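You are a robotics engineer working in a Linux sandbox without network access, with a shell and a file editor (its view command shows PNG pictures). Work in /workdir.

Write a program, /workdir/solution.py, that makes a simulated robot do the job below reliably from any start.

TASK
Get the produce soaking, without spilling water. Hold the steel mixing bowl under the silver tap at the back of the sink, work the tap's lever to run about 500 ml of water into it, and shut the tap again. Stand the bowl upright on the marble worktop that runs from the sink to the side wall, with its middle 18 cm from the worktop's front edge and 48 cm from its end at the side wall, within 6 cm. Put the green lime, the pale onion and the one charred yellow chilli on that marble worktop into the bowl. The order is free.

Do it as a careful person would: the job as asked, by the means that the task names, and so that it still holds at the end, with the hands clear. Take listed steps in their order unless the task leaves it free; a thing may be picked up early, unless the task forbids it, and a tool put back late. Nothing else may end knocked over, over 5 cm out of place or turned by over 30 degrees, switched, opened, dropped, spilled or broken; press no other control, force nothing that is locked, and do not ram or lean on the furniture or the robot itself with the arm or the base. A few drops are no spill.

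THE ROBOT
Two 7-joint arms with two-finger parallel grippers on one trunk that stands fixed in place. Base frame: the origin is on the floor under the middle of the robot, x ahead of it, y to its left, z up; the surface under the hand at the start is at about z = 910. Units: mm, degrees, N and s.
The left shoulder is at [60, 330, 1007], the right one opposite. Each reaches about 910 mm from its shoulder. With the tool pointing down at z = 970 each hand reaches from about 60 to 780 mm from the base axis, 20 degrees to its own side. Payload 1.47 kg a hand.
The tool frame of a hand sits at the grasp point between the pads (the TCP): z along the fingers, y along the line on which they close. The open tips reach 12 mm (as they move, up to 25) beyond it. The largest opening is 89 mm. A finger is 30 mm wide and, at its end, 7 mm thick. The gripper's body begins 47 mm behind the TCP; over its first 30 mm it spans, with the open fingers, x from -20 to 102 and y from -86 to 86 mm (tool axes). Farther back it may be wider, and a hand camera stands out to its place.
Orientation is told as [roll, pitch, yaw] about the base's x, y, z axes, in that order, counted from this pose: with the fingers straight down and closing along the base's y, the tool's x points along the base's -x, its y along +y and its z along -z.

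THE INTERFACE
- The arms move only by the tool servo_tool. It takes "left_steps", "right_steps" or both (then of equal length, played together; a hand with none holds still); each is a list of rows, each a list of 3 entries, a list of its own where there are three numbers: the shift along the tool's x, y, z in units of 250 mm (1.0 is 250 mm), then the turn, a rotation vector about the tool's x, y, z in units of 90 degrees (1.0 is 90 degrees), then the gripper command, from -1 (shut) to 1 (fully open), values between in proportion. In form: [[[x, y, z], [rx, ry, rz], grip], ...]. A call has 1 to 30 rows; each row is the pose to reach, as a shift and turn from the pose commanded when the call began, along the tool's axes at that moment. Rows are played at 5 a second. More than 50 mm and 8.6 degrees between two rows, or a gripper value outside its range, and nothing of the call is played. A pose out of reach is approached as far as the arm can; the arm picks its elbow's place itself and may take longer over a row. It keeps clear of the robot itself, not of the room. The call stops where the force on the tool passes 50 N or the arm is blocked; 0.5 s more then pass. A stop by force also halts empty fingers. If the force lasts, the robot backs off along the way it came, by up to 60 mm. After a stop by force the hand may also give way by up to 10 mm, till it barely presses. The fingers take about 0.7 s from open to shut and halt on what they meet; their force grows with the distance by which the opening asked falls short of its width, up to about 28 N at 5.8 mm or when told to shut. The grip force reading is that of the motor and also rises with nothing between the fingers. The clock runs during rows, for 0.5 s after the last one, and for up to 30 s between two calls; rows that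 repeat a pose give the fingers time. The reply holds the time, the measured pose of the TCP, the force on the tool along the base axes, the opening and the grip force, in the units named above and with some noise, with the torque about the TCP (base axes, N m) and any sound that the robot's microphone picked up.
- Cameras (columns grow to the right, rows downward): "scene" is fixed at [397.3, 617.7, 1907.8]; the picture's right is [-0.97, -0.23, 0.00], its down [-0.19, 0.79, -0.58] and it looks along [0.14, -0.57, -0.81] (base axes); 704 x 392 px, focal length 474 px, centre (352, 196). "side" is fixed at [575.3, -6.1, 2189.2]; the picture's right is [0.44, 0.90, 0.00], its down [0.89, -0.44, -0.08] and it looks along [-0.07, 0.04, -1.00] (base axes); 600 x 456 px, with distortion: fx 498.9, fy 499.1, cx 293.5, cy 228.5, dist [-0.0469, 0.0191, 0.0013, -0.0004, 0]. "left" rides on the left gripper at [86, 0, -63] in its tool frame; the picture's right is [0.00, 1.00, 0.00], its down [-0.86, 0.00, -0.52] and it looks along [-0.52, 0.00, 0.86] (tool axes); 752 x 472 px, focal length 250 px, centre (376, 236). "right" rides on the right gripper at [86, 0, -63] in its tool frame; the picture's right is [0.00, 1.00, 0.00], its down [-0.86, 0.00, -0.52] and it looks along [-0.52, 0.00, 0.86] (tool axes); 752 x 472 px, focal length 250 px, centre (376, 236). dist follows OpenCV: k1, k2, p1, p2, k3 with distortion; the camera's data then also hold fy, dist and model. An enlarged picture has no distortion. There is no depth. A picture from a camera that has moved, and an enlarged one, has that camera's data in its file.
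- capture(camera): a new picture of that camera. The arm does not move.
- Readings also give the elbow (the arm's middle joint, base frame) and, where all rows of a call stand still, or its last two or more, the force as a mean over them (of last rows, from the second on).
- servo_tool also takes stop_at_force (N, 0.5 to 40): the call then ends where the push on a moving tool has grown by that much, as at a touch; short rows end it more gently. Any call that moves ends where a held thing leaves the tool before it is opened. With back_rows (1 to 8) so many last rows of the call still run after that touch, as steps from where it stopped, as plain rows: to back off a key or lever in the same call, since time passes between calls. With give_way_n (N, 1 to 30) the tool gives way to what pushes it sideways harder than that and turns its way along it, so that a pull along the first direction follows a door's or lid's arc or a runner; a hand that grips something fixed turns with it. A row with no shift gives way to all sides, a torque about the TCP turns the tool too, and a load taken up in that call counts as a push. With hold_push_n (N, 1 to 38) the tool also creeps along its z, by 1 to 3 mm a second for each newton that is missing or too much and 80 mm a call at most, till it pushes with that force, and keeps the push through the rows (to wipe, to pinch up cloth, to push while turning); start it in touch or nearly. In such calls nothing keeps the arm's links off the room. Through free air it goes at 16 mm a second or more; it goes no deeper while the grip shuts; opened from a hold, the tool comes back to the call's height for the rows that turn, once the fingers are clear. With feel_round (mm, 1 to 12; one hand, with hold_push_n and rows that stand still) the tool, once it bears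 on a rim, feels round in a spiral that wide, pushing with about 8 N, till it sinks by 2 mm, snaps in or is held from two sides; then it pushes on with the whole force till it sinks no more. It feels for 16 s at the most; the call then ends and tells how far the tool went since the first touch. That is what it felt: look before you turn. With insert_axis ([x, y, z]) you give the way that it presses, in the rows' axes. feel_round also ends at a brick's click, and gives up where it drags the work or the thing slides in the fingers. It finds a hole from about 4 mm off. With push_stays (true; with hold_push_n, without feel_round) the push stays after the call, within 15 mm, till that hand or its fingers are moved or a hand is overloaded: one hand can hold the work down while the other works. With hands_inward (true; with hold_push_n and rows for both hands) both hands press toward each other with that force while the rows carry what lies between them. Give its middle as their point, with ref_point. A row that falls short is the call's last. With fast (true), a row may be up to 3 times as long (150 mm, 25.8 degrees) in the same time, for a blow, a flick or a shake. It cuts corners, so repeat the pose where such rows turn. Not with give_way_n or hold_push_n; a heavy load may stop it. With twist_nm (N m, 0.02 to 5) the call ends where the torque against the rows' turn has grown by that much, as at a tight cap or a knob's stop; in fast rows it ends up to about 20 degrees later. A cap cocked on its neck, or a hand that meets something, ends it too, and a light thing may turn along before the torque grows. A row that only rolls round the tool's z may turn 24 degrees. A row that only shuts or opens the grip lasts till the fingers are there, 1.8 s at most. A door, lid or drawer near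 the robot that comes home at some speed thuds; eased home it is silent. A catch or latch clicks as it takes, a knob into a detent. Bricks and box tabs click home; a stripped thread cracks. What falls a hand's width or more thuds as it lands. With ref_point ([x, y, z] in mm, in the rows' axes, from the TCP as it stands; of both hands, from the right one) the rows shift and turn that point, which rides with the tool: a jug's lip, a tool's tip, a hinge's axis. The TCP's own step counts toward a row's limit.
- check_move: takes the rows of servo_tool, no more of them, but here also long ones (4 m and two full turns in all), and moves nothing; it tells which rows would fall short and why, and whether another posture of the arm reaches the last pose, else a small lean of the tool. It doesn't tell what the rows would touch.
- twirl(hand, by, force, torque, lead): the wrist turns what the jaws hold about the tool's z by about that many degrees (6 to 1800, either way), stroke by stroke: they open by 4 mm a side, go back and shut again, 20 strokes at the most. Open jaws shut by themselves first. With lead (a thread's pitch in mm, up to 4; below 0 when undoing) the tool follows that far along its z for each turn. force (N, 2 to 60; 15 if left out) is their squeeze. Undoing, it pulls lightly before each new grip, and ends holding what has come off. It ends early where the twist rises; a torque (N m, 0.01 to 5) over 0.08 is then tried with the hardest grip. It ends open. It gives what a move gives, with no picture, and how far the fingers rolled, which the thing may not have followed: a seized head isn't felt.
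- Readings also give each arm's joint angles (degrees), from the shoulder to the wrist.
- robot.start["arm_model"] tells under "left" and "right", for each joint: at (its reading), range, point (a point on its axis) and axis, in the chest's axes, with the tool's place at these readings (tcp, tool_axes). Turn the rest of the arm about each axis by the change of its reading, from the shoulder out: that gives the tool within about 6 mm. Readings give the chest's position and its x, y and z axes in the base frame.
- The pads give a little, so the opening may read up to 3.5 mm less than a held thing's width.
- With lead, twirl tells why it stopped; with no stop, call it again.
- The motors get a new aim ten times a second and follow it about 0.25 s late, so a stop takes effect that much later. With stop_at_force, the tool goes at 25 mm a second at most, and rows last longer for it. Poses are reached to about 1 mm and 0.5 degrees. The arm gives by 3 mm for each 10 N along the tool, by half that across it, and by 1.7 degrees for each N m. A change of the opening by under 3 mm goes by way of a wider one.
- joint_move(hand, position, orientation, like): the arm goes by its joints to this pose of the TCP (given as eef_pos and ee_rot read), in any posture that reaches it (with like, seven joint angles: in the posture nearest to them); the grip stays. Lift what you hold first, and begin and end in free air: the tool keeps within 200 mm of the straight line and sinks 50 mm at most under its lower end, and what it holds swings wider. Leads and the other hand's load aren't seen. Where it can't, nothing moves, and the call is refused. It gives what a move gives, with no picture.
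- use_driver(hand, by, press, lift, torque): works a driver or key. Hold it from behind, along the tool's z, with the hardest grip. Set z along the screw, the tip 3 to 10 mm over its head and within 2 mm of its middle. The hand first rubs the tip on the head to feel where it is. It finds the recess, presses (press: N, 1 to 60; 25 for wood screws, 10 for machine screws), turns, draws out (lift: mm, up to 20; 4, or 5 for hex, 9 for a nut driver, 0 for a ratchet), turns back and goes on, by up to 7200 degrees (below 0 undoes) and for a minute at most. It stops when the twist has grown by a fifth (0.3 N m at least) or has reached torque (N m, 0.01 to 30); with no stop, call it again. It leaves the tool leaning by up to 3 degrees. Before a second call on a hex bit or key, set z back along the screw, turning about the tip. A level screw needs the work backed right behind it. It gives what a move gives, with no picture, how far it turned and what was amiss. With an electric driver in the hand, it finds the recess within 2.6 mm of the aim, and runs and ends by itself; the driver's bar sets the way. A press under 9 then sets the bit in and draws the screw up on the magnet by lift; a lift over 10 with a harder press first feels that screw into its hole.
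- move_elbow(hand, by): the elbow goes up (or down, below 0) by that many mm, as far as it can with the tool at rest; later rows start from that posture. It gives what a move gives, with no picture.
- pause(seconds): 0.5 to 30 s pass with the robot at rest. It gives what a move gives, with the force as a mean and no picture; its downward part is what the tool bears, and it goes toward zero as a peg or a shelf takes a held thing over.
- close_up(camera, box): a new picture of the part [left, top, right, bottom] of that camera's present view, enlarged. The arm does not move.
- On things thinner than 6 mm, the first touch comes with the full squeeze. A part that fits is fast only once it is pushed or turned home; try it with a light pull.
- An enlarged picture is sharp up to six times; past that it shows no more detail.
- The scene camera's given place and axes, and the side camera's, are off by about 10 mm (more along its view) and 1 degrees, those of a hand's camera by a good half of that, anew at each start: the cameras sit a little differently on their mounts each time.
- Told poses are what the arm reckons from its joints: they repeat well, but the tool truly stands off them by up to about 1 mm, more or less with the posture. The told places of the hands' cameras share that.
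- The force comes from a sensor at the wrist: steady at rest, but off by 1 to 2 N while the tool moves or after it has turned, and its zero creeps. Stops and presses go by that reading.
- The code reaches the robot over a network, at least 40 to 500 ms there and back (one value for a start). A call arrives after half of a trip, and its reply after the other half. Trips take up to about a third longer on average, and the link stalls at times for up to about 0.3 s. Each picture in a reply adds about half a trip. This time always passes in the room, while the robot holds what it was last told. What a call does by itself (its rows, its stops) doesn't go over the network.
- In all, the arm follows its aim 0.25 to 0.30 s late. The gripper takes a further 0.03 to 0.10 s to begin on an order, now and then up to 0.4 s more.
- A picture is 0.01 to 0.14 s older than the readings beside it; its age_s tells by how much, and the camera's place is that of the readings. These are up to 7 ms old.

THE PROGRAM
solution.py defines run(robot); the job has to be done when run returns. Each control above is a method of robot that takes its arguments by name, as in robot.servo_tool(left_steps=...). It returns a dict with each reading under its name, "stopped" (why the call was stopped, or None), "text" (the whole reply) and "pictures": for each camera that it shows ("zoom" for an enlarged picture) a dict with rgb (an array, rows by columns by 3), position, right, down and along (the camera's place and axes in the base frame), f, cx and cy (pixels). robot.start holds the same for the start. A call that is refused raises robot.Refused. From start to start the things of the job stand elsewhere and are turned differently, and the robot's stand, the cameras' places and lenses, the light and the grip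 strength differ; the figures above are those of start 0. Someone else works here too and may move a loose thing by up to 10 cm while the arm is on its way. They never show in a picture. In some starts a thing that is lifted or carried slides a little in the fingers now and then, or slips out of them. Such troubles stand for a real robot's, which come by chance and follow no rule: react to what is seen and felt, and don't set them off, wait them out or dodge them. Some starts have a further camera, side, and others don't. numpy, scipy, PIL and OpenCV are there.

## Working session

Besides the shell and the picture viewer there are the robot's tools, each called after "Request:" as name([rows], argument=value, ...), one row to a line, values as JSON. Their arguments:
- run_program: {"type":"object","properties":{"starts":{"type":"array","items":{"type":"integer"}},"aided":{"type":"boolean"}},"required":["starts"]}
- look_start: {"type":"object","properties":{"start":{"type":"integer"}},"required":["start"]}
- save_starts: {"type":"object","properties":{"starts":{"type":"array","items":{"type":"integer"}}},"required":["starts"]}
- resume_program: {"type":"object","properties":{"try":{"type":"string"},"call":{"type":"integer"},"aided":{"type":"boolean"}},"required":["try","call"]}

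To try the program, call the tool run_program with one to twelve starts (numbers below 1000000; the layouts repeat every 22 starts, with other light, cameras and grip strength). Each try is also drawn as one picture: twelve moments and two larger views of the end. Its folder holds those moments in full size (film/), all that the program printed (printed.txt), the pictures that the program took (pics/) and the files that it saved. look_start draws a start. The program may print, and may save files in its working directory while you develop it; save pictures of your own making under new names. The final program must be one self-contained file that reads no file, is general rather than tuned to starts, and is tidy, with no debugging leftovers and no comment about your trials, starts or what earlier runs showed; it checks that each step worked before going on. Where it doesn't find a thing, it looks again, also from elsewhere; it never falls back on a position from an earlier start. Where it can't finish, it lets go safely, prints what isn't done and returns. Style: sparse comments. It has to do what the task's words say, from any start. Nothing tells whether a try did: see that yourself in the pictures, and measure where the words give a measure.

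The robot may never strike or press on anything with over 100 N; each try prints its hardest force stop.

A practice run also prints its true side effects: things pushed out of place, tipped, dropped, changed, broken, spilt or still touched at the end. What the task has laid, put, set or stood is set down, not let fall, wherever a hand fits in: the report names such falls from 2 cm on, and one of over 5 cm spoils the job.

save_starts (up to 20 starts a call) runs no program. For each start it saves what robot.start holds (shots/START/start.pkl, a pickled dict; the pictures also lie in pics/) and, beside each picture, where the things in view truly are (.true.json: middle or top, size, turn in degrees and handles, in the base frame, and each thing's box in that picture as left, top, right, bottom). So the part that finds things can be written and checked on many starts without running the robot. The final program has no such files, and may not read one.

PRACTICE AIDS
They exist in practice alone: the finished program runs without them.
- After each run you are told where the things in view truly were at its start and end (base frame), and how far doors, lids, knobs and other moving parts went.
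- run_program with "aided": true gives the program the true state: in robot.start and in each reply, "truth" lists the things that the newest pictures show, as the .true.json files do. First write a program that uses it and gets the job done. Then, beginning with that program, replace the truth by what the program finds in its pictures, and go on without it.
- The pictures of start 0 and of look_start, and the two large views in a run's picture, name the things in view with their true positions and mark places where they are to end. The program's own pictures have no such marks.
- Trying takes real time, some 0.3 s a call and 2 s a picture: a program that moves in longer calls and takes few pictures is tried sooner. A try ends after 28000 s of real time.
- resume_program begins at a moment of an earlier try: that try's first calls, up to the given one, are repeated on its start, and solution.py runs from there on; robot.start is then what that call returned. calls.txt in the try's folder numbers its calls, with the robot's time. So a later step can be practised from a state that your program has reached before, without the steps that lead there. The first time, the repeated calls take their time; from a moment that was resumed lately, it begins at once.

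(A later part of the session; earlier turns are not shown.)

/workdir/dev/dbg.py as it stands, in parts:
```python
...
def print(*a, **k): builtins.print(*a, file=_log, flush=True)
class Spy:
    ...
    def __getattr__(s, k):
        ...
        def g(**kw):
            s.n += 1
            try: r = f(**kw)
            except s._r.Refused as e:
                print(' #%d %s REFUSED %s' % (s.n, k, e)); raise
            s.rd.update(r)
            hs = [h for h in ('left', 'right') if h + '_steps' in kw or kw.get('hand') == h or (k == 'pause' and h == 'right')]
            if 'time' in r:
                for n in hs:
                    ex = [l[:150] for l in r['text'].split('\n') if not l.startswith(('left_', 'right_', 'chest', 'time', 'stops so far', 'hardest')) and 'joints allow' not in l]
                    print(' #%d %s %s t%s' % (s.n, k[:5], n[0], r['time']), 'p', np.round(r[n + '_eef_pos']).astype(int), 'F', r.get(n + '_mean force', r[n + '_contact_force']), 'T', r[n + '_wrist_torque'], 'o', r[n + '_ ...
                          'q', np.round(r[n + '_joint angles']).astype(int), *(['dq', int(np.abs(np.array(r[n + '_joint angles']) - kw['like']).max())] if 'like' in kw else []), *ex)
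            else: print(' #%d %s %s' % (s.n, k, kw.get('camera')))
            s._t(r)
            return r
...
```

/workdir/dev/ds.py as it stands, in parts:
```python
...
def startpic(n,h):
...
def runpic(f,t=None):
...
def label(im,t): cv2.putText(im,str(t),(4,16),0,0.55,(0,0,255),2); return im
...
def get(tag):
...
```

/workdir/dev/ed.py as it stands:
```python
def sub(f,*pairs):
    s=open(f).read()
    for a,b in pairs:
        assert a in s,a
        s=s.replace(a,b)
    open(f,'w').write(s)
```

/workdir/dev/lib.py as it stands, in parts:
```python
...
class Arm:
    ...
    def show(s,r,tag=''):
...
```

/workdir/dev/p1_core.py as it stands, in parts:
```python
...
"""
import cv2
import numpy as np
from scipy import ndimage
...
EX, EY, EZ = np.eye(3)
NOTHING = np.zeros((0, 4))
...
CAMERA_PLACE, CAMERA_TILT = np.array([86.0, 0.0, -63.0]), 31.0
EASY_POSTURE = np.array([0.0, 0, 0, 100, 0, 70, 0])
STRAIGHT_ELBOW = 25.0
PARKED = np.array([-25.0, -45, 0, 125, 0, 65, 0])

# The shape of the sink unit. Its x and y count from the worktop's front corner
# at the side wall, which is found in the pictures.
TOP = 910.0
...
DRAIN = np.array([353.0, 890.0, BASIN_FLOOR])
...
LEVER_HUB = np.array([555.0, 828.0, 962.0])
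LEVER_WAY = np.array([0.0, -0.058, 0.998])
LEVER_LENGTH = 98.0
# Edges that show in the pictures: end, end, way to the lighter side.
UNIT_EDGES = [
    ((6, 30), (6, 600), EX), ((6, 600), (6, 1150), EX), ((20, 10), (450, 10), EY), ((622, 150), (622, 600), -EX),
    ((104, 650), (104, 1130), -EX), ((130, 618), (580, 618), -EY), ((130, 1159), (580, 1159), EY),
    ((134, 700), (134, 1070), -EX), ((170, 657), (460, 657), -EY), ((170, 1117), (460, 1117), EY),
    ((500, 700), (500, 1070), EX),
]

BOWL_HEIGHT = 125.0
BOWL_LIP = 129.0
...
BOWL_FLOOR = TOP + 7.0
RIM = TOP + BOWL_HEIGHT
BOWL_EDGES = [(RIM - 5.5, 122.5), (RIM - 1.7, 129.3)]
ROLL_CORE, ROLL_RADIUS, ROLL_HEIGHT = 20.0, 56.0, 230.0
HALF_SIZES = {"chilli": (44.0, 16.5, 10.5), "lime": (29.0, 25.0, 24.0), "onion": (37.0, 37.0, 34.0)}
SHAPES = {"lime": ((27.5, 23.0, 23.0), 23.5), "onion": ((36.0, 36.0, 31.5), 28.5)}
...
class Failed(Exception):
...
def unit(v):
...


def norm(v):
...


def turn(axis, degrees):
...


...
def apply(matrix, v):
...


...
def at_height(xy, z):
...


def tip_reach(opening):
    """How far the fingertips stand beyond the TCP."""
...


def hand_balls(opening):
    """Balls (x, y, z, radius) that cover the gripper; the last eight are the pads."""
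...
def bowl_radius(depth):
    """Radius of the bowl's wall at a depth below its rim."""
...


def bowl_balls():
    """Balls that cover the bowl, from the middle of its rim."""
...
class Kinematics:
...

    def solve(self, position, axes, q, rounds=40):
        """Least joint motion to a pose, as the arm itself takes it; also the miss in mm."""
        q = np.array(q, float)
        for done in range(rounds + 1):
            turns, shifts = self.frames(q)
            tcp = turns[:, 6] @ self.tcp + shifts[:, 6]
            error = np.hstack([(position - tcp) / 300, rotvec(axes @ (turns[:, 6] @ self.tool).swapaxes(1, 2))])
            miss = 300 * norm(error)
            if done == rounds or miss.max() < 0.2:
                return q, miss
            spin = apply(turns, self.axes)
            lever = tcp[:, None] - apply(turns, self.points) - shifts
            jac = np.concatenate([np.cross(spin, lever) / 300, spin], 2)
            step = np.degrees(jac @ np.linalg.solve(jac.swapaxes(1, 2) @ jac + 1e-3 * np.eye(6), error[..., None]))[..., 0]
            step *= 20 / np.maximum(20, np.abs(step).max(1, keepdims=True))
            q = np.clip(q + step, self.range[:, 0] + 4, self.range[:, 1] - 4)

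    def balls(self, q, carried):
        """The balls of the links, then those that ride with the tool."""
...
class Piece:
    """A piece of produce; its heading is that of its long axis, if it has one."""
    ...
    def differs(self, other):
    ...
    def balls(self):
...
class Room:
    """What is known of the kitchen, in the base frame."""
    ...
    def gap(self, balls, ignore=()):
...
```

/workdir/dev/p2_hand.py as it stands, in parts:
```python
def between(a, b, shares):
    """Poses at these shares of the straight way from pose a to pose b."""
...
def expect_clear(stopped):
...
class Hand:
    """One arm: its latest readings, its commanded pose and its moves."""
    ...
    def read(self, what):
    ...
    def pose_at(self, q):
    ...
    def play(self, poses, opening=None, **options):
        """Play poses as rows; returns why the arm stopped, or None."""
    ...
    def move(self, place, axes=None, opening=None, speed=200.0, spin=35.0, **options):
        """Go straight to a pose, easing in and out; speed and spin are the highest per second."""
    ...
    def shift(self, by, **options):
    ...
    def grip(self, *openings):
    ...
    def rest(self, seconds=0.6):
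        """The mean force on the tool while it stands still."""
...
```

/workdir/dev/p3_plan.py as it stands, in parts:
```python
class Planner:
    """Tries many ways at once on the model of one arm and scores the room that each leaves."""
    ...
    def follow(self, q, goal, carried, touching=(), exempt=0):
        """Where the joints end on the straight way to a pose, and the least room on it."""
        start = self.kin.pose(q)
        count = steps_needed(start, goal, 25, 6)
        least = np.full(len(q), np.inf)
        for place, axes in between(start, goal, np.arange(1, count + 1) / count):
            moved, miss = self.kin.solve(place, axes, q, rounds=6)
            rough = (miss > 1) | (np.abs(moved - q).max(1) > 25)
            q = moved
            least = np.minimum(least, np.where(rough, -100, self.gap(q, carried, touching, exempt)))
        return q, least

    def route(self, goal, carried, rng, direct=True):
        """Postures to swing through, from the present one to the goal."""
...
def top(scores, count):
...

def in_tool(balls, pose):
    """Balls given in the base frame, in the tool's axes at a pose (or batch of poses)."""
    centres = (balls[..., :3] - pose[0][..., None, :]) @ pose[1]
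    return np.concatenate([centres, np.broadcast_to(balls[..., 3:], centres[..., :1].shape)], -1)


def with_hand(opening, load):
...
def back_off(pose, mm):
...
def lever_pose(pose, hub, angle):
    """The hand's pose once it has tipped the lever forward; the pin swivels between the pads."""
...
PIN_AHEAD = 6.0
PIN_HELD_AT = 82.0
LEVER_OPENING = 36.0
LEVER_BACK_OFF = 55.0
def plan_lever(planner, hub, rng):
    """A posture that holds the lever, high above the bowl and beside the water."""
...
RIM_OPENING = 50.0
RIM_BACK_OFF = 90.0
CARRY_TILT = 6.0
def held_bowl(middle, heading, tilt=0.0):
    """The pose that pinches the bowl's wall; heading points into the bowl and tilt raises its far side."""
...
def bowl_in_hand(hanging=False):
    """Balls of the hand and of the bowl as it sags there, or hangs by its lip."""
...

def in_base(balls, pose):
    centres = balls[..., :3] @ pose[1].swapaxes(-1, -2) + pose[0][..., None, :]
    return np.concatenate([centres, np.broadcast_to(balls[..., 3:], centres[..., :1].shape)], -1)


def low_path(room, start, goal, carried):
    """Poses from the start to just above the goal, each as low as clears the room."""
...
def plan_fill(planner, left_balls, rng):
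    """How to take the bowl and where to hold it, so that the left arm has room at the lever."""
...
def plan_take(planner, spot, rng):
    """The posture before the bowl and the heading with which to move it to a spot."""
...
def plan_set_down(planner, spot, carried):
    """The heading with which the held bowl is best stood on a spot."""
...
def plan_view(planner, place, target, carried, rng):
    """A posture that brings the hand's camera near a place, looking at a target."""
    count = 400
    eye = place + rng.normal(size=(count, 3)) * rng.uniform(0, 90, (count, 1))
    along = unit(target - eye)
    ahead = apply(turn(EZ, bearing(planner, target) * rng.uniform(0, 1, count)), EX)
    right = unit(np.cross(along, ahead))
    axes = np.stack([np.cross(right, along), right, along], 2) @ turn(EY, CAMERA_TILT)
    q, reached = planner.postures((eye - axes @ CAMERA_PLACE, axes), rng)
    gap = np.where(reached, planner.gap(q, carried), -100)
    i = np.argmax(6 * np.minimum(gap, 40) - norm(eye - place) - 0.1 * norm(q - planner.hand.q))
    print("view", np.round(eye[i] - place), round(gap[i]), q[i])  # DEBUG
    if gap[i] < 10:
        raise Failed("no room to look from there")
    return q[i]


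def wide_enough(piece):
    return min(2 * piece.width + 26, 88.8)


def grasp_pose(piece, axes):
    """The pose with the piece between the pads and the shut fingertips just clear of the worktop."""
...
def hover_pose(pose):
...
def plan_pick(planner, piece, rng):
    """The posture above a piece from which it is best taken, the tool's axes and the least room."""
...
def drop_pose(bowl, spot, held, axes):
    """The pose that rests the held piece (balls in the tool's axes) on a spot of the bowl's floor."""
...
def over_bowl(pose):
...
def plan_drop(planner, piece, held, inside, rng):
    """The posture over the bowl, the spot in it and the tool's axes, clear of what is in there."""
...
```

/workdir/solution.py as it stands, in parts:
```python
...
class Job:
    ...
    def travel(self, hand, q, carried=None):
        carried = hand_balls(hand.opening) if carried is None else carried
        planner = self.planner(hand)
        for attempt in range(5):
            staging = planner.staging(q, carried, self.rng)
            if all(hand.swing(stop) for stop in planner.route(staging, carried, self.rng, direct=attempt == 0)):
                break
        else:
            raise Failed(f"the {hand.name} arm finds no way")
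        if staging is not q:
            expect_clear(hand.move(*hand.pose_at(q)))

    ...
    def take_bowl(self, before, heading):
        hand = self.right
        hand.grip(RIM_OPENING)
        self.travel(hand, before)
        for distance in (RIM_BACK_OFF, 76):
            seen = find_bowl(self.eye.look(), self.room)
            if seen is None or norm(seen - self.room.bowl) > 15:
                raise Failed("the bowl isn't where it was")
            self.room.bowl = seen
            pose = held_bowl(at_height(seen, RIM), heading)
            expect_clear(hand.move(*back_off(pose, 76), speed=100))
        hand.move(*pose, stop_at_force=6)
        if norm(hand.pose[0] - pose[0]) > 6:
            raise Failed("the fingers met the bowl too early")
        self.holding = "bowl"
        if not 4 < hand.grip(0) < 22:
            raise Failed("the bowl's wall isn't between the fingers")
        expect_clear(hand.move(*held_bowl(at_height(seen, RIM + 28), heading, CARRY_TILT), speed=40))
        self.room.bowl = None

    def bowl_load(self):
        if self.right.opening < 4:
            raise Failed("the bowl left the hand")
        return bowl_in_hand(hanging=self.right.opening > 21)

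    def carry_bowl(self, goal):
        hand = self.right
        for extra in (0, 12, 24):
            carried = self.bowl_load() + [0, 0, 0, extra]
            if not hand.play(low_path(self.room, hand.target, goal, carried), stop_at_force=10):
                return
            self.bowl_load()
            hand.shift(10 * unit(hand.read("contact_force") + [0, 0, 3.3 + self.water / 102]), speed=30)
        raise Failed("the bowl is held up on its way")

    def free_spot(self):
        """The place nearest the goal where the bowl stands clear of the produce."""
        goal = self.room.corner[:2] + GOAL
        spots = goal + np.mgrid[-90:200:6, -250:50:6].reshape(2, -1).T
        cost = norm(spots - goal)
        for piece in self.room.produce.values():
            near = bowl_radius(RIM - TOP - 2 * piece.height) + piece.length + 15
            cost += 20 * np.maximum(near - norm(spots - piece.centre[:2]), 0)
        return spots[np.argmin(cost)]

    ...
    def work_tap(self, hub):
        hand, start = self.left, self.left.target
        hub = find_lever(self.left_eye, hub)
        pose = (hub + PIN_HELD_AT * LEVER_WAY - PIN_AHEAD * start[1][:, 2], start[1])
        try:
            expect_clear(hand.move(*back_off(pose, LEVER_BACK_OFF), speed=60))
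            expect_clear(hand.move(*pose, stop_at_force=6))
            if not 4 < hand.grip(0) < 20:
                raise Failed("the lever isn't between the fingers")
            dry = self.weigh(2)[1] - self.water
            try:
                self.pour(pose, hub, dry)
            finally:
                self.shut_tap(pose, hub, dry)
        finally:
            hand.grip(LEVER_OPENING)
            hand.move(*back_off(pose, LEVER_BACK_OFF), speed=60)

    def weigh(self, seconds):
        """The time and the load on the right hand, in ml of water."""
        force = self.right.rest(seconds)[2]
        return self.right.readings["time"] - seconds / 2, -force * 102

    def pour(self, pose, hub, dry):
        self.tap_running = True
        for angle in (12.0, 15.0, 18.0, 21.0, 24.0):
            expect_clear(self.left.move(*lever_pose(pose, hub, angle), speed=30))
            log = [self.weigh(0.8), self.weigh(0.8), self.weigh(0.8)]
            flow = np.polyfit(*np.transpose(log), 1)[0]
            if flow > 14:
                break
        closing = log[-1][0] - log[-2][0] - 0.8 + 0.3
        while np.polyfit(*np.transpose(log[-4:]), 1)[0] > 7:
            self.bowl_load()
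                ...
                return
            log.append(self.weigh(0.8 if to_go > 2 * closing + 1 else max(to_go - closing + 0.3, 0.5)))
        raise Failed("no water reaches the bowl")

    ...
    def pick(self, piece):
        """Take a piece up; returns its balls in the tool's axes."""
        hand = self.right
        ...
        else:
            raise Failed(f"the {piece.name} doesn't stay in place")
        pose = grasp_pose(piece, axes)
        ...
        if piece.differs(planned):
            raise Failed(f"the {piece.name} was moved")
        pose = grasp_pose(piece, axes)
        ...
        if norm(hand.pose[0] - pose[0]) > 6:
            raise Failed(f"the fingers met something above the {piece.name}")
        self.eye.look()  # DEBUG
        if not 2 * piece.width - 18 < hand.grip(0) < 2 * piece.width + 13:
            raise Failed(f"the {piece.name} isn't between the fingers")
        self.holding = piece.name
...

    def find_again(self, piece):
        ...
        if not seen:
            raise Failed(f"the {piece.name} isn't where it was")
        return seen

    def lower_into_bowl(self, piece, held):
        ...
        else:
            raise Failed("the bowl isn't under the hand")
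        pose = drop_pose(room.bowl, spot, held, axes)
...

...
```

View /workdir/tmp/m.png

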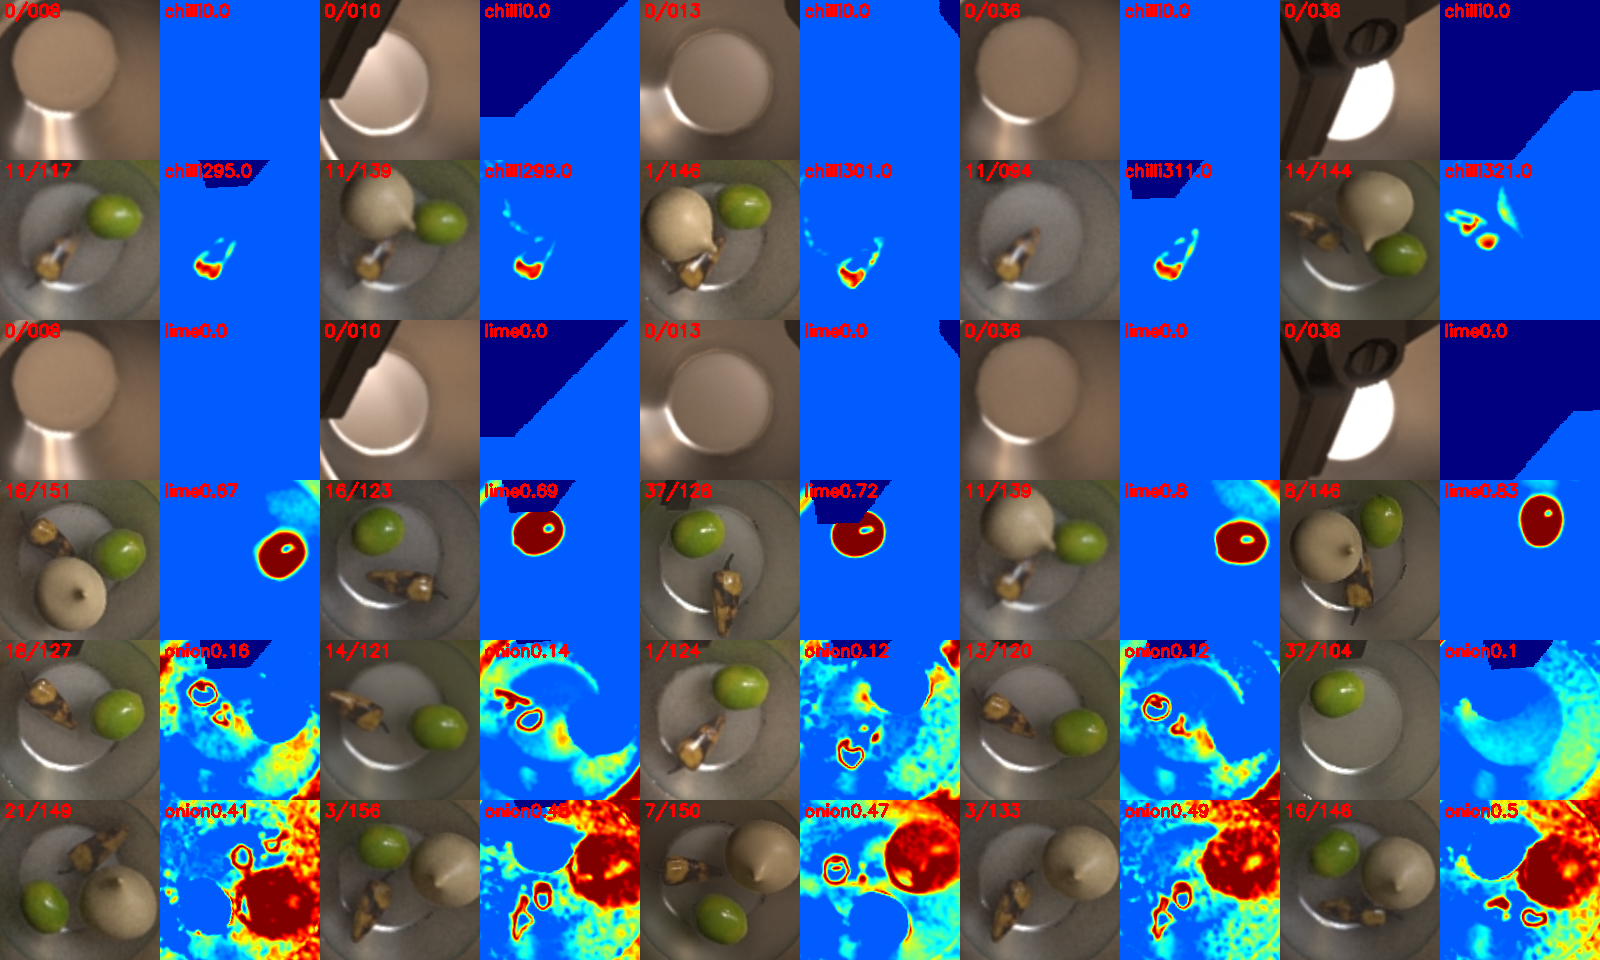

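```bash
cd /workdir && cp dev/p4_see.py tmp/p4_old.py && cp dev/p5_job.py tmp/p5_old.py && cat > dev/p4_see.py <<'E'


class Picture:
    """A hand camera's picture with the pose of the tool that carried it."""

    def __init__(self, shot, tool, opening):
        self.tool, self.opening = tool, opening
        self.place = np.array(shot["position"], float)
        self.axes = self.told_axes = np.column_stack([shot[way] for way in ("right", "down", "along")])
        self.focal, self.middle = shot["f"], np.array([shot["cx"], shot["cy"]]) - 0.5
        self.rgb = np.asarray(shot["rgb"], np.float32)
        self.light = np.log(cv2.GaussianBlur(self.rgb.mean(2), (0, 0), 0.8) + 12)

    def mounted(self, seat, tilt):
        """The camera's pose for a seat on the tool and a tilt about the TCP."""
        tcp, axes = self.tool
        swing = Rotation.from_rotvec(np.radians(tilt) @ axes.T).as_matrix()
        return tcp + apply(swing, seat @ axes.T), swing @ self.told_axes

    def project(self, points, pose=None):
        place, axes = pose or (self.place, self.axes)
        local = (points - place[..., None, :]) @ axes
        return self.middle + self.focal * local[..., :2] / np.maximum(local[..., 2:], 1)

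    def cast(self, pixels, z):
        """Where the pixels' rays meet the level z."""
        rays = (pixels - self.middle) / self.focal @ self.axes[:, :2].T + self.axes[:, 2]
        return self.place + rays * (z - self.place[2]) / np.minimum(rays[..., 2:], -1e-3)

    def cover(self, *bodies):
        """The pixels that convex bodies hide."""
        mask = np.zeros(self.light.shape, np.uint8)
        for points in bodies:
            cv2.fillConvexPoly(mask, cv2.convexHull(self.project(points).clip(-1e4, 1e4).astype(np.int32)), 1)
        return mask > 0

    def gripper(self):
        half, tip = self.opening / 2, tip_reach(self.opening)
        finger = [(x, half + y, tip - back) for x in (-17, 17) for y, back in ((-1, -1), (9, -1), (-1, 50), (22, 45))]
        knuckle = [(x, y, z) for x in (-17, 18) for y, z in ((half, tip - 36), (half + 26, tip - 38), (10, -60), (half + 32, -60))]
        palm = [(x, y, -44) for x in (-40, 24) for y in (0, 55)]
        parts = [np.multiply(part, (1, side, 1)) for part in (finger, knuckle, palm) for side in (-1, 1)]
        return self.cover(*[in_base(part, self.tool) for part in parts])


class Eye:
    """A hand's camera, with its seat and tilt on the tool once these are measured."""

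    def __init__(self, robot, hand):
        self.robot, self.hand = robot, hand
        self.seat, self.tilt = CAMERA_PLACE, np.zeros(3)

    def look(self):
        shot = self.robot.capture(camera=self.hand.name)["pictures"][self.hand.name]
        picture = Picture(shot, self.hand.pose, self.hand.opening)
        picture.place, picture.axes = picture.mounted(self.seat, self.tilt)
        return picture


def sample(channel, pixels):
    flat = pixels.reshape(-1, pixels.shape[-2], 2).astype(np.float32)
    values = cv2.remap(channel, flat, None, cv2.INTER_LINEAR, borderMode=cv2.BORDER_CONSTANT, borderValue=np.nan)
    return values.reshape(pixels.shape[:-1])


def rises(picture, dark, light, span, pose=None):
    """How much the brightness rises across edges, each marked by a point on either side."""
    a, b = picture.project(dark, pose), picture.project(light, pose)
    middle, across = (a + b) / 2, span * unit(b - a + 1e-9)
    return np.nan_to_num(sample(picture.light, middle + across) - sample(picture.light, middle - across))


def climb(score, start, spread, rounds=8, count=400):
    """Maximise a function of batches of vectors by narrowing a cloud of guesses."""
    rng = np.random.default_rng(0)
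    best = np.asarray(start, float) + rng.normal(size=(count, len(start))) * spread
    for _ in range(rounds):
        guesses = rng.multivariate_normal(best.mean(0), 1.5 * np.cov(best.T), count)
        guesses[:10] = best[:10]
        scores = score(guesses)
        best = guesses[top(scores, count // 10)]
    return best[0], scores.max()


def edge_points(edges):
    """Pairs of points along straight edges, given as (end, end, way to the lighter side, count)."""
    points = np.vstack([np.linspace(a, b, count) for a, b, _, count in edges])
    ways = np.vstack([np.tile(way, (count, 1)) for _, _, way, count in edges])
    return np.array([points - 0.1 * ways, points + 0.1 * ways])


def ring(count):
    return apply(turn(EZ, np.arange(count) * 360 / count), EX)


def level_grid(low, size, z, pitch=1):
    return np.moveaxis(np.mgrid[:size[0]:pitch, :size[1]:pitch, :1][..., 0], 0, -1) + at_height(low, z)


def find_seat(picture):
    """Where the camera sits on the tool, from the outline of the open fingers; None if that is unclear."""
    near, far, tip = picture.opening / 2, picture.opening / 2 + 6.6, tip_reach(picture.opening)
    edges = []
    for side in (-1, 1):
        edges += [((-15, side * near, tip - 32), (-15, side * near, tip - 4), -side * EY, 14),
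                  ((-11, side * near, tip), (11, side * near, tip), -side * EY, 14),
                  ((15, side * (near + 2), tip), (15, side * (far - 2), tip), EZ, 6),
                  ((15, side * far, tip - 16), (15, side * far, tip - 3), side * EY, 12)]
    edges, seat = in_base(edge_points(edges), picture.tool), in_tool(picture.place, picture.tool)[0]

    def fits(seats, span):
        return np.tanh(rises(picture, *edges, span, picture.mounted(seats, np.zeros(3)))).mean(1)

    for span, spread in ((9, 6), (4, 2), (1.5, 0.7)):
        seat, fit = climb(lambda seats: fits(seats, span), seat, spread)
    print("seat", seat, round(float(fit), 2))  # DEBUG
    return seat if fit > 0.45 else None


def find_corner(pictures, seats):
    """The worktop's corner and each camera's tilt, from the edges of the sink unit; None if they don't show."""
    edges = edge_points([(at_height(a, TOP), at_height(b, TOP), way, 30) for a, b, way in UNIT_EDGES])
    drain = DRAIN + ring(20) * np.reshape([21.1, 32.9, 20.9, 33.1], (4, 1, 1))
    edges = np.concatenate([edges, drain.reshape(2, -1, 3)], 1)

    def fits(guesses, span):
        placed = edges[:, None] + (guesses[:, :3] * [1, 1, 0])[:, None]
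        tilts = guesses[:, 2:].reshape(len(guesses), -1, 3).swapaxes(0, 1)
        each = [np.tanh(4 * rises(picture, *placed, span, picture.mounted(seat, tilt))).mean(1)
                for picture, seat, tilt in zip(pictures, seats, tilts)]
        return np.mean(each, 0) - 0.002 * (guesses[:, 2:] ** 2).sum(1)

    grid = np.pad(np.mgrid[100:520:12.0, -850:-300:12.0].reshape(2, -1).T, ((0, 0), (0, 3 * len(pictures))))
    best = grid[np.argmax(fits(grid, 5))]
    for span, mm, degrees in ((4, 6, 0.6), (1.5, 2, 0.25)):
        best, fit = climb(lambda guesses: fits(guesses, span), best, [mm, mm] + [degrees] * 3 * len(pictures), 12)
    print("corner", best, round(float(fit), 2))  # DEBUG
    return (best[:2], best[2:].reshape(-1, 3)) if fit > 0.5 else None


def find_lever(picture, hub):
    """The lever's hub as its flat top shows it, or None."""
    tip = hub + LEVER_LENGTH * LEVER_WAY
    places = level_grid(tip - 16, (32, 32), tip[2], 0.25).reshape(-1, 1, 3)
    fits = np.tanh(8 * rises(picture, places + 5.1 * ring(24), places + 4.9 * ring(24), 1.5)).mean(1)
    print("lever", places[np.argmax(fits), 0] - tip, round(float(fits.max()), 2))  # DEBUG
    return hub + places[fits > fits.max() - 0.03, 0].mean(0) - tip if fits.max() > 0.7 else None


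def circle_fits(picture, low, size, z, radius):
    """How well a level circle lies on the picture's edges, for middles a mm apart."""
    view = sample(np.where(picture.gripper(), np.nan, picture.light), picture.project(level_grid(low, size, z)))
    along_x, along_y = np.gradient(cv2.GaussianBlur(view, (5, 5), 1))
    seen = np.isfinite(along_x + along_y)
    slope = np.where(seen, along_x + 1j * along_y, 0)
    edges = slope ** 2 / (np.abs(slope) ** 2 + 0.02 ** 2)
    reach = int(radius) + 3
    offsets = np.mgrid[-reach:reach + 1, -reach:reach + 1].T @ [1j, 1]
    weights = np.maximum(1 - np.abs(np.abs(offsets) - radius), 0)
    weights /= weights.sum()
    match = fftconvolve(edges, weights * np.exp(-2j * np.angle(offsets)), "same").real
    return match / np.sqrt(np.maximum(fftconvolve(seen, weights, "same"), 0.3))


def find_circles(picture, low, size, circles, least):
    fits = np.mean([circle_fits(picture, low, size, z, radius) for z, radius in circles], 0)
    print("circles", circles[0][1], low + np.unravel_index(np.argmax(fits), size), round(float(fits.max()), 2))  # DEBUG
    return low + np.unravel_index(np.argmax(fits), size) if fits.max() > least else None


def find_bowl(picture, room, least=0.36):
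    return find_circles(picture, room.corner[:2] + [-110, -10], (740, 790), BOWL_EDGES, least)


def find_roll(picture, room):
    circles = [(TOP + ROLL_HEIGHT, radius) for radius in (ROLL_CORE, ROLL_RADIUS)]
    return find_circles(picture, room.corner[:2], (640, 640), circles, 0.57)


def tints(picture, room):
    """How much greener and yellower than the marble each pixel is, and the pixels of the bowl."""
    red, green, blue = np.moveaxis(np.log(cv2.GaussianBlur(picture.rgb, (0, 0), 1) + 6), 2, 0)
    bowl = picture.cover(bowl_balls()[:, :3] * 1.1 + at_height(room.bowl, RIM + 6))
    marble = picture.project(level_grid(room.corner + 15, (595, 595), TOP, 5))
    colours = [np.where(picture.gripper(), np.nan, tint) for tint in (green - red, (red + green) / 2 - blue)]
    plain = np.array([sample(np.where(bowl, np.nan, tint), marble).ravel() for tint in colours])
    plain = plain[:, np.isfinite(plain[1])]
    if plain.shape[1] < 50:
        raise Failed("the worktop isn't in view")
    plain = plain[:, plain[1] <= np.percentile(plain[1], 60)].mean(1)
    return colours[0] - plain[0], colours[1] - plain[1], bowl


def ramp(value, zero, one):
    return np.clip((value - zero) / (one - zero), 0, 1)


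def likeness(name, green, yellow):
    if name == "lime":
        return ramp(yellow, 0.2, 0.7) * ramp(green, 0, 0.06)
    if name == "chilli":
        return ramp(yellow, 0.1, 0.4) * ramp(green, -0.08, -0.18)
    return ramp(yellow + 1.5 * green, 0.02, 0.14) * ramp(yellow, 0.55, 0.4) * ramp(green, 0.04, 0)


def outline_fits(picture, alike, middles, shapes, blur):
    """How well ellipsoids (unit balls stretched by `shapes`) part alike pixels from others."""
    sight = np.linalg.solve(shapes, (middles - picture.place)[..., None])[..., 0]
    across = unit(np.cross(sight, [0.6, 0.8, 0]))
    outline = ring(32)[:, :2] @ np.stack([across, unit(np.cross(sight, across))], 1) @ shapes.swapaxes(-1, -2)
    outline /= np.sqrt(np.maximum(1 - norm(sight) ** -2, 0.2))[:, None, None]
    core, inner, outer = (sample(alike, picture.project(middles[:, None] + outline * k)) for k in (0.5, 1 - blur, 1 + blur))
    return np.nan_to_num(inner - outer).mean(1) * np.nan_to_num(core).mean(1)


def find_round(picture, alike, name, places, least):
    """The lime or onion, if it stands near one of these places."""
    (sizes, height), floor = SHAPES[name], places[0, 2]

    def fits(guesses, blur, sizes):
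        middles = guesses * [1, 1, 0] + (floor + height) * EZ
        return outline_fits(picture, alike, middles, turn(EZ, guesses[:, 2]) * sizes, blur)

    best = at_height(places[np.argmax(fits(places, 0.25, np.mean(sizes)))], 0)
    best, _ = climb(lambda guesses: fits(guesses, 0.1, sizes), best, [3, 3, 45], 6, 200)
    print("round", name, floor, best, round(float(fits(best[None], 0.2, sizes)[0]), 2))  # DEBUG
    if fits(best[None], 0.2, sizes)[0] < least:
        return None
    return Piece(name, best, best[2] if name == "lime" else None, floor)


def patch_hull(points):
    """The area, middle and heading of the hull round some points."""
    m = cv2.moments(cv2.convexHull(points[:, :2].astype(np.float32)))
    heading = np.degrees(np.arctan2(2 * m["mu11"], m["mu20"] - m["mu02"])) / 2
    return m["m00"], np.array([m["m10"], m["m01"]]) / max(m["m00"], 1), heading


def find_chilli(picture, alike, places):
    """The char breaks the chilli's colour into patches; its body is their hull."""
    view = sample(alike, picture.project(places))
    groups, count = ndimage.label(ndimage.maximum_filter(view > 0.5, 15))
    strong = np.bincount(groups[view > 0.95], minlength=count + 1)
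    body = groups == np.argmax(strong)
    if strong.max() < 150 or np.isnan(view[body]).mean() > 0.03:
        return None
    area, middle, heading = patch_hull(places[body & (view > 0.5)])
    print("chilli", middle, round(heading), round(area), strong.max())  # DEBUG
    return Piece("chilli", middle, heading) if 700 < area < 3200 else None


def find_piece(picture, room, name):
    """The piece where it lies on the worktop, or None."""
    green, yellow, bowl = tints(picture, room)
    alike = np.where(bowl, np.nan, likeness(name, green, yellow))
    floor = picture.cast(np.indices(alike.shape[::-1]).T, TOP)[..., 0] < room.corner[0] + 9
    if name == "chilli":
        return find_chilli(picture, alike * ~floor, level_grid(room.corner + 16 * EY, (610, 630), TOP + 12))
    places = level_grid(room.corner + [10, 30, 0], (580, 600), TOP, 5).reshape(-1, 3)
    return find_round(picture, np.where(floor & (name == "onion"), np.nan, alike), name, places, 0.4)


def find_inside(picture, room):
    """The pieces that show in the bowl."""
    green, yellow, _ = tints(picture, room)
    places = level_grid(room.bowl - 80, (160, 160), BOWL_FLOOR + 5, 3).reshape(-1, 3)
    out = norm(places[:, :2] - room.bowl)
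    pieces = [find_round(picture, likeness(name, green, yellow), name, places[out < 58], 0.28) for name in SHAPES]
    orange = (sample(likeness("chilli", green, yellow), picture.project(places + 10 * EZ)) > 0.55) & (out < 78)
    if orange.sum() > 12:
        pieces.append(Piece("chilli", *patch_hull(places[orange])[1:], BOWL_FLOOR))
    return [piece for piece in pieces if piece]
E
cat > dev/p5_job.py <<'E'


WANTED_ML = 500.0
GOAL = np.array([188.0, 480.0])
TRIES = 4
# Where the right camera stands and what it looks at, from the worktop's corner.
VIEWS = [((110, 330, 1380), (200, 330, TOP)), ((300, 230, 1400), (400, 230, TOP)),
         ((40, 170, 1280), (120, 150, TOP)), ((300, 520, 1340), (400, 500, TOP)),
         ((380, 330, 1290), (500, 250, TOP)), ((10, 500, 1320), (90, 480, TOP))]


class Job:
    def __init__(self, robot):
        readings = dict(robot.start)
        self.robot = robot
        self.left, self.right = Hand(robot, "left", readings), Hand(robot, "right", readings)
        self.left_eye, self.eye = Eye(robot, self.left), Eye(robot, self.right)
        self.rng = np.random.default_rng(0)
        self.room = None
        self.water = 0.0
        self.tap_open = False
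        self.set_down = None
        self.inside = {}
        self.setbacks = Counter()

    def planner(self, hand):
        return Planner(hand, self.room, (self.left if hand is self.right else self.right).balls())

    def travel(self, hand, q, carried=None):
        carried = hand_balls(hand.opening) if carried is None else carried
        planner = self.planner(hand)
        for attempt in range(5):
            staging = planner.staging(q, carried, self.rng)
            if all(hand.swing(stop) for stop in planner.route(staging, carried, self.rng, direct=attempt == 0)):
                break
        else:
            raise Failed(f"the {hand.name} arm finds no way")
        if staging is not q:
            expect_clear(hand.move(*hand.pose_at(q)))

    def find_room(self):
        """Find the sink unit, and with it how the hands' cameras sit."""
        eyes = [self.left_eye, self.eye]
        for step in ((0, 0, 40), (-50, 0, 10), (100, 0, 0), (0, 0, 30)):
            pictures = [eye.look() for eye in eyes]
            seats = [find_seat(picture) for picture in pictures]
            found = all(seat is not None for seat in seats) and find_corner(pictures, seats)
            if found:
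                self.room = Room(found[0])
                for eye, seat, tilt in zip(eyes, seats, found[1]):
                    eye.seat, eye.tilt = seat, tilt
                return
            for eye in eyes:
                eye.hand.shift(step, stop_at_force=6)
        raise Failed("the sink isn't to be seen")

    def look_from(self, place, target):
        q = plan_view(self.planner(self.right), place, target, hand_balls(self.right.opening), self.rng)
        if q is not None:
            self.travel(self.right, q)
        return self.eye.look()

    def survey(self):
        """Find the bowl and the produce, from as many places as it takes."""
        room, bowl, produce = self.room, None, {}
        roll_wanted = room.bowl is None
        for place, target in VIEWS:
            picture = self.look_from(room.corner + place, room.corner + target)
            if roll_wanted:
                room.roll = find_roll(picture, room)
                roll_wanted = room.roll is None
            bowl = find_bowl(picture, room, least=0.45) if bowl is None else bowl
            if bowl is None:
                continue
            room.bowl = bowl
            for piece in find_inside(picture, room):
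                self.inside[piece.name] = piece.balls() - [*bowl, 0, 0]
            for name in HALF_SIZES:
                piece = produce.get(name) or find_piece(picture, room, name)
                if piece:
                    produce[name] = piece
                    self.inside.pop(name, None)
            if len(produce) + len(self.inside) == len(HALF_SIZES) and not roll_wanted:
                break
        room.produce = produce
        if bowl is None:
            raise Failed("the bowl isn't to be seen on the worktop")

    def take_bowl(self, before, heading):
        hand = self.right
        hand.grip(RIM_OPENING)
        self.travel(hand, before)
        for _ in range(2):
            seen = find_bowl(self.eye.look(), self.room)
            if seen is None or norm(seen - self.room.bowl) > 15:
                raise Failed("the bowl isn't where it was")
            self.room.bowl = seen
            pose = held_bowl(at_height(seen, RIM), heading)
            expect_clear(hand.move(*back_off(pose, 76), speed=100))
        hand.move(*pose, stop_at_force=6)
        if norm(hand.pose[0] - pose[0]) > 6:
            raise Failed("the fingers met the bowl too early")
        if not 4 < hand.grip(0) < 22:
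            raise Failed("the bowl's wall isn't between the fingers")
        self.set_down, self.room.bowl = self.stand_bowl, None
        expect_clear(hand.move(*held_bowl(at_height(seen, RIM + 28), heading, CARRY_TILT), speed=40))

    def bowl_load(self):
        if self.right.opening < 4:
            raise Failed("the bowl left the hand")
        return bowl_in_hand(hanging=self.right.opening > 21)

    def bowl_weight(self):
        return BOWL_WEIGHT + self.water / ML_PER_N

    def carry_bowl(self, goal):
        hand = self.right
        for extra in (0, 12, 24):
            carried = self.bowl_load() + [0, 0, 0, extra]
            if not hand.play(low_path(self.room, hand.target, goal, carried), stop_at_force=10):
                return
            self.bowl_load()
            hand.shift(10 * unit(hand.read("contact_force") + self.bowl_weight() * EZ), speed=30)
        raise Failed("the bowl is held up on its way")

    def free_spot(self):
        """The place nearest the goal where the bowl stands clear of the produce."""
        goal = self.room.corner[:2] + GOAL
        spots = goal + np.mgrid[-90:200:6, -250:50:6].reshape(2, -1).T
        cost = norm(spots - goal)
        for name, piece in self.room.produce.items():
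            near = bowl_radius(RIM - TOP - 2 * piece.height) + piece.length + (100 if self.setbacks[name] > 1 else 15)
            cost += 20 * np.maximum(near - norm(spots - piece.centre[:2]), 0)
        return spots[np.argmin(cost)]

    def stand_bowl(self):
        hand, spot = self.right, self.free_spot()
        heading = plan_set_down(self.planner(hand), spot, self.bowl_load())
        self.carry_bowl(held_bowl(at_height(spot, RIM), heading, CARRY_TILT))
        hand.move(*held_bowl(at_height(spot, RIM - 3), heading, 2.0), speed=25, stop_at_force=self.bowl_weight())
        hand.grip(hand.opening + 3, hand.opening + 8, hand.opening + 15, RIM_OPENING)
        self.set_down, self.room.bowl = None, spot
        expect_clear(hand.move(*back_off(hand.target, RIM_BACK_OFF), stop_at_force=6))

    def move_bowl(self):
        self.take_bowl(*plan_take(self.planner(self.right), self.free_spot(), self.rng))
        self.stand_bowl()

    def fetch_water(self):
        hub = self.room.corner + LEVER_HUB
        sink_only = Room(self.room.corner)
        at_lever = plan_lever(Planner(self.left, sink_only, None), hub, self.rng)
        left_balls = self.left.kin.balls(at_lever, hand_balls(20)).reshape(-1, 4)
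        before, heading, under = plan_fill(self.planner(self.right), left_balls, self.rng)
        self.take_bowl(before, heading)
        self.carry_bowl(under)
        expect_clear(self.right.move(*under, stop_at_force=10))
        self.left.grip(LEVER_OPENING)
        try:
            self.travel(self.left, at_lever[0])
            self.work_tap(hub)
        finally:
            self.travel(self.left, PARKED)
        self.stand_bowl()

    def see_lever(self, hub):
        hand, (place, axes) = self.left, self.left.target
        for step in ((-15, 0, 15), (0, -15, 20), (0, 0, 0)):
            seen = find_lever(self.left_eye.look(), hub)
            if seen is not None:
                return seen
            expect_clear(hand.move(place + step, axes, speed=60))
        raise Failed("the tap's lever isn't to be seen")

    def work_tap(self, expected):
        axes = self.left.target[1]
        hub = self.see_lever(expected)
        pose = (hub + PIN_HELD_AT * LEVER_WAY - PIN_AHEAD * axes[:, 2], axes)
        try:
            with self.lever_held(pose):
                self.bowl_load()
                dry = self.weigh(1.2)[1] - self.water
                try:
                    self.pour(pose, hub, dry)
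                finally:
                    self.shut_tap(pose, hub, dry)
        finally:
            for _ in range(2):
                if self.water and (self.tap_open or self.see_lever(hub)[0] < hub[0] - 2.5):
                    with self.lever_held(pose):
                        self.shut_tap(pose, hub, dry)

    @contextmanager
    def lever_held(self, pose):
        hand = self.left
        expect_clear(hand.move(*back_off(pose, LEVER_BACK_OFF), speed=60))
        before = hand.q
        try:
            expect_clear(hand.move(*pose, stop_at_force=6))
            if not 4 < hand.grip(0) < 20:
                raise Failed("the lever isn't between the fingers")
            yield
        finally:
            hand.grip(LEVER_OPENING)
            if hand.move(*back_off(pose, LEVER_BACK_OFF), speed=60):
                hand.swing(before)

    def weigh(self, seconds):
        """The time and the load on the right hand, in ml of water."""
        force = self.right.rest(seconds)[2]
        return self.right.readings["time"] - seconds / 2, -force * ML_PER_N

    def pour(self, pose, hub, dry):
        """Open the tap and return when it is time to shut it."""
        self.tap_open = True
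        for angle in (14.0, 17.0, 20.0, 23.0):
            expect_clear(self.left.move(*lever_pose(pose, hub, angle), speed=35))
            log = [self.weigh(0.8) for _ in range(3)]
            if np.polyfit(*np.transpose(log), 1)[0] > 14:
                break
        closing = log[-1][0] - log[-2][0] - 0.5
        while np.polyfit(*np.transpose(log[-4:]), 1)[0] > 7:
            self.bowl_load()
            flow, offset = np.polyfit(*np.transpose(log[-8:]), 1)
            to_go = (WANTED_ML + dry - offset) / flow - self.right.readings["time"] - closing
            if to_go < (closing + 0.2) / 2:
                return
            log.append(self.weigh(0.8 if to_go > 2 * closing + 1 else max(to_go - closing + 0.3, 0.5)))
        raise Failed("no water reaches the bowl")

    def shut_tap(self, pose, hub, dry):
        """Push the lever home until the bowl gains no more weight."""
        self.tap_open = True
        for past in (5.5, 8.0, 11.0):
            self.left.move(*lever_pose(pose, hub, -past), speed=50)
            first, second = self.weigh(1.2)[1], self.weigh(1.2)[1]
            self.water = max((first + second) / 2 - dry, 1)
            if second - first < 20:
                self.tap_open = False
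                break
        print("WATER", self.water)  # DEBUG
        self.left.move(*lever_pose(pose, hub, 3.5 - past), speed=30)

    def put_in(self, name):
        piece = self.room.produce.pop(name)
        self.lower_into_bowl(piece, self.pick(piece))

    def pick(self, piece):
        """Take a piece up; returns its balls in the tool's axes."""
        hand = self.right
        hand.grip(wide_enough(piece))
        for _ in range(TRIES):
            above, axes = plan_pick(self.planner(hand), piece, self.rng)
            self.travel(hand, above)
            planned, piece = piece, self.find_again(piece)
            if not piece.differs(planned):
                break
        else:
            raise Failed(f"the {piece.name} doesn't stay in place")
        pose = grasp_pose(piece, axes)
        expect_clear(hand.move(*between(pose, hover_pose(pose), [0.7])[0], speed=100))
        planned, piece = piece, self.find_again(piece)
        if piece.differs(planned):
            raise Failed(f"the {piece.name} was moved")
        pose = grasp_pose(piece, axes)
        hand.move(*pose, stop_at_force=5)
        if norm(hand.pose[0] - pose[0]) > 6:
            raise Failed(f"the fingers met something above the {piece.name}")
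        if not 2 * piece.width - 18 < hand.grip(0) < 2 * piece.width + 13:
            raise Failed(f"the {piece.name} isn't between the fingers")
        held = in_tool(piece.balls(), pose)
        self.set_down = lambda: self.put_back(above, pose, held)
        expect_clear(hand.shift(12 * EZ, speed=50))
        expect_clear(hand.move(*hover_pose(pose), speed=100))
        return held

    def put_back(self, above, pose, held):
        hand = self.right
        if norm(hand.pose[0] - pose[0]) > 100:
            self.travel(hand, above, with_hand(hand.opening, held))
        hand.move(*pose, stop_at_force=4)

    def find_again(self, piece):
        seen = find_piece(self.eye.look(), self.room, piece.name)
        if not seen:
            raise Failed(f"the {piece.name} isn't where it was")
        return seen

    def lower_into_bowl(self, piece, held):
        hand, room = self.right, self.room
        inside = np.vstack([NOTHING, *self.inside.values()])
        for _ in range(TRIES):
            above, spot, axes = plan_drop(self.planner(hand), piece, held, inside, self.rng)
            self.travel(hand, above, with_hand(hand.opening, held))
            if hand.opening < 4:
                raise Failed(f"the {piece.name} left the hand")
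            planned, seen = room.bowl, find_bowl(self.eye.look(), room)
            if seen is not None:
                room.bowl = seen
                if norm(seen - planned) < 20:
                    break
        else:
            raise Failed("the bowl isn't under the hand")
        pose = drop_pose(room.bowl, spot, held, axes)
        expect_clear(hand.move(pose[0] + 90 * EZ, axes, speed=100))
        for push in (3, 7):
            if hand.pose[0][2] > pose[0][2] + 8 and hand.opening > 4:
                hand.move(pose[0] - 4 * EZ, stop_at_force=push)
        hand.grip(min(hand.opening + 14, WIDEST))
        self.set_down = None
        expect_clear(hand.move(*over_bowl(pose), speed=80))

    def let_go(self):
        """Set down what the right hand holds, open it and draw it back."""
        hand = self.right
        hand.target = hand.pose
        if self.set_down and hand.grip(0) > 4:
            try:
                self.set_down()
            except (Failed, self.robot.Refused):
                if self.set_down:
                    hand.shift(-250 * EZ, stop_at_force=4)
        self.set_down = None
        hand.grip(min(hand.opening + 20, WIDEST))
        if hand.pose[0][2] < RIM + 40:
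            hand.move(*hover_pose(hand.target), stop_at_force=8)

    def off_goal(self):
        return self.room.bowl is None or norm(self.room.bowl - self.room.corner[:2] - GOAL) > 42

    def next_step(self):
        """The name and action of what is to be done next; None if nothing more can be done."""
        room, setbacks = self.room, self.setbacks
        steps = [("water", self.fetch_water)] if self.water < 0.87 * WANTED_ML else []
        names = sorted(room.produce, key=lambda name: (setbacks[name], norm(room.produce[name].centre - self.right.kin.shoulder)))
        in_the_way = all(setbacks[name] > 1 for name in names) and norm(room.bowl - self.free_spot()) > 38
        if in_the_way:
            steps.append(("bowl", self.move_bowl))
        steps += [(name, partial(self.put_in, name)) for name in names]
        return next((step for step in steps if setbacks[step[0]] < TRIES), None)

    def work(self):
        self.find_room()
        self.travel(self.left, PARKED)
        for _ in range(20):
            name = "look"
            try:
                self.survey()
                step = self.next_step()
                if not step:
                    return
                name, action = step
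                action()
            except (Failed, self.robot.Refused) as trouble:
                print(f"Setback: {trouble}")
                self.setbacks[name] += 1
                self.let_go()
                if self.setbacks["look"] == TRIES:
                    raise

    def left_to_do(self):
        items = [f"the {name} isn't seen in the bowl" for name in HALF_SIZES if name not in self.inside]
        if abs(self.water - WANTED_ML) > 0.15 * WANTED_ML:
            items.append(f"the bowl holds about {self.water:.0f} ml of water")
        if self.tap_open:
            items.append("the tap may still run")
        if self.room is None or self.off_goal():
            items.append("the bowl isn't in its place")
        return items


def run(robot):
    robot = Spy(robot)  # DEBUG
    job = Job(robot)
    try:
        job.work()
    except (Failed, robot.Refused) as trouble:
        print(f"Giving up: {trouble}")
    for item in job.left_to_do():
        print(f"Not done: {item}")
E
python3 - <<'E'
exec(open('/workdir/dev/ed.py').read())
sub('/workdir/dev/p1_core.py',('import cv2\n','from collections import Counter\nfrom contextlib import contextmanager\nfrom functools import partial\n\nimport cv2\n'),
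 ("LEVER_LENGTH = 98.0","LEVER_LENGTH = 104.0"),("STRAIGHT_ELBOW = 25.0","STRAIGHT_ELBOW = 25.0\nWIDEST = 88.8"),("BOWL_HEIGHT = 125.0","ML_PER_N = 102.0\nBOWL_WEIGHT = 3.3\nBOWL_HEIGHT = 125.0"))
sub('/workdir/dev/p3_plan.py',("26, 88.8)","26, WIDEST)"),('''    if gap[i] < 10:
        raise Failed("no room to look from there")
    return q[i]''','''    return q[i] if gap[i] > 10 else None'''),('looking at a target."""','looking at a target; None if there is no room."""'),
 ('''    centres = (balls[..., :3] - pose[0][..., None, :]) @ pose[1]
    return np.concatenate([centres, np.broadcast_to(balls[..., 3:], centres[..., :1].shape)], -1)
''','''    return moved(balls, (balls[..., :3] - pose[0][..., None, :]) @ pose[1])


def in_base(balls, pose):
    return moved(balls, balls[..., :3] @ pose[1].swapaxes(-1, -2) + pose[0][..., None, :])
'''),('''def in_base(balls, pose):
    centres = balls[..., :3] @ pose[1].swapaxes(-1, -2) + pose[0][..., None, :]
    return np.concatenate([centres, np.broadcast_to(balls[..., 3:], centres[..., :1].shape)], -1)


''',''),('''def in_tool(balls, pose):
    """Balls given in''','''def moved(balls, centres):
    radii = balls[..., 3:]
    return np.concatenate([centres, np.broadcast_to(radii, centres.shape[:-1] + radii.shape[-1:])], -1)


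def in_tool(balls, pose):
    """Balls or points given in'''),("            moved, miss = self.kin.solve(place, axes, q, rounds=6)\n            rough = (miss > 1) | (np.abs(moved - q).max(1) > 25)\n            q = moved\n","            after, miss = self.kin.solve(place, axes, q, rounds=6)\n            rough = (miss > 1) | (np.abs(after - q).max(1) > 25)\n            q = after\n"))
E
cat > dev/mk.sh <<'E'
cd /workdir/dev; cat p1_core.py p2_hand.py p3_plan.py p4_see.py dbg.py p5_job.py > ../solution.py
E
bash dev/mk.sh; python3 -m pyflakes solution.py 2>&1 | head
cat > tmp/c.py <<'E'
exec(open('/workdir/dev/ds.py').read())
P=[startpic(3,h) for h in ('left','right')]; S=[find_seat(p) for p in P]; c,t=find_corner(P,S); room=Room(c)
for k in ('004','006','156'):
    p=runpic(f'/workdir/runs/015_start3/pics/{k}_right.png'); p.place,p.axes=p.mounted(S[1],t[1]); t0=time.time()
    room.bowl=find_bowl(p,room); find_roll(p,room); print([x.name for x in find_inside(p,room)],[find_piece(p,room,n) is not None for n in HALF_SIZES],time.time()-t0)
p=runpic(f'/workdir/runs/015_start3/pics/048_left.png'); p.place,p.axes=p.mounted(S[0],t[0]); print(find_lever(p,room.corner+LEVER_HUB))
E
python3 tmp/c.py
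```

```text
python3.13: No module named pyflakes
seat [ 79.8   2.4 -52.1] 0.62
seat [ 79.6  -2.5 -54.4] 0.7
corner [ 320.8 -569.7    0.2   -0.3   -0.     0.3   -0.5   -0. ] 0.73
circles 122.5 [540.8 -82.7] 0.8
circles 20.0 [ 490.8 -155.7] 0.37
round lime 922.0 [485.2 -97.1  28.8] 0.0
round onion 922.0 [581.6 -32.6 321.1] 0.01
round lime 910.0 [ 784.1 -231.7   15.7] 0.95
round onion 910.0 [ 588.3 -438.1   28.9] 0.97
[] [False, True, True] 0.5649919509887695
circles 122.5 [540.8 -82.7] 0.68
circles 20.0 [ 878.8 -449.7] 0.77
round lime 922.0 [485.2 -97.1  28.8] 0.0
round onion 922.0 [537.5 -22.3 -19.6] 0.0
chilli [ 462.6 -486.7] -61 1574 1296
round lime 910.0 [ 784.8 -230.9   17.4] 0.94
round onion 910.0 [ 589.8 -436.7  -14.7] 0.9
[] [True, True, True] 0.5738382339477539
circles 122.5 [506.8 -93.7] 0.74
circles 20.0 [ 466.8 -133.7] 0.37
round lime 922.0 [ 474.2 -109.1   76.3] 0.97
round onion 922.0 [496.5 -49.7  38. ] 0.44
round lime 910.0 [ 336.2 -230.1   28.8] 0.0
round onion 910.0 [ 903.4 -524.2  -32.5] 0.04
['lime', 'onion', 'chilli'] [False, False, False] 0.5989420413970947
lever [-0.2  1.2  0. ] 0.87
[875.6 259.6 962. ]
```

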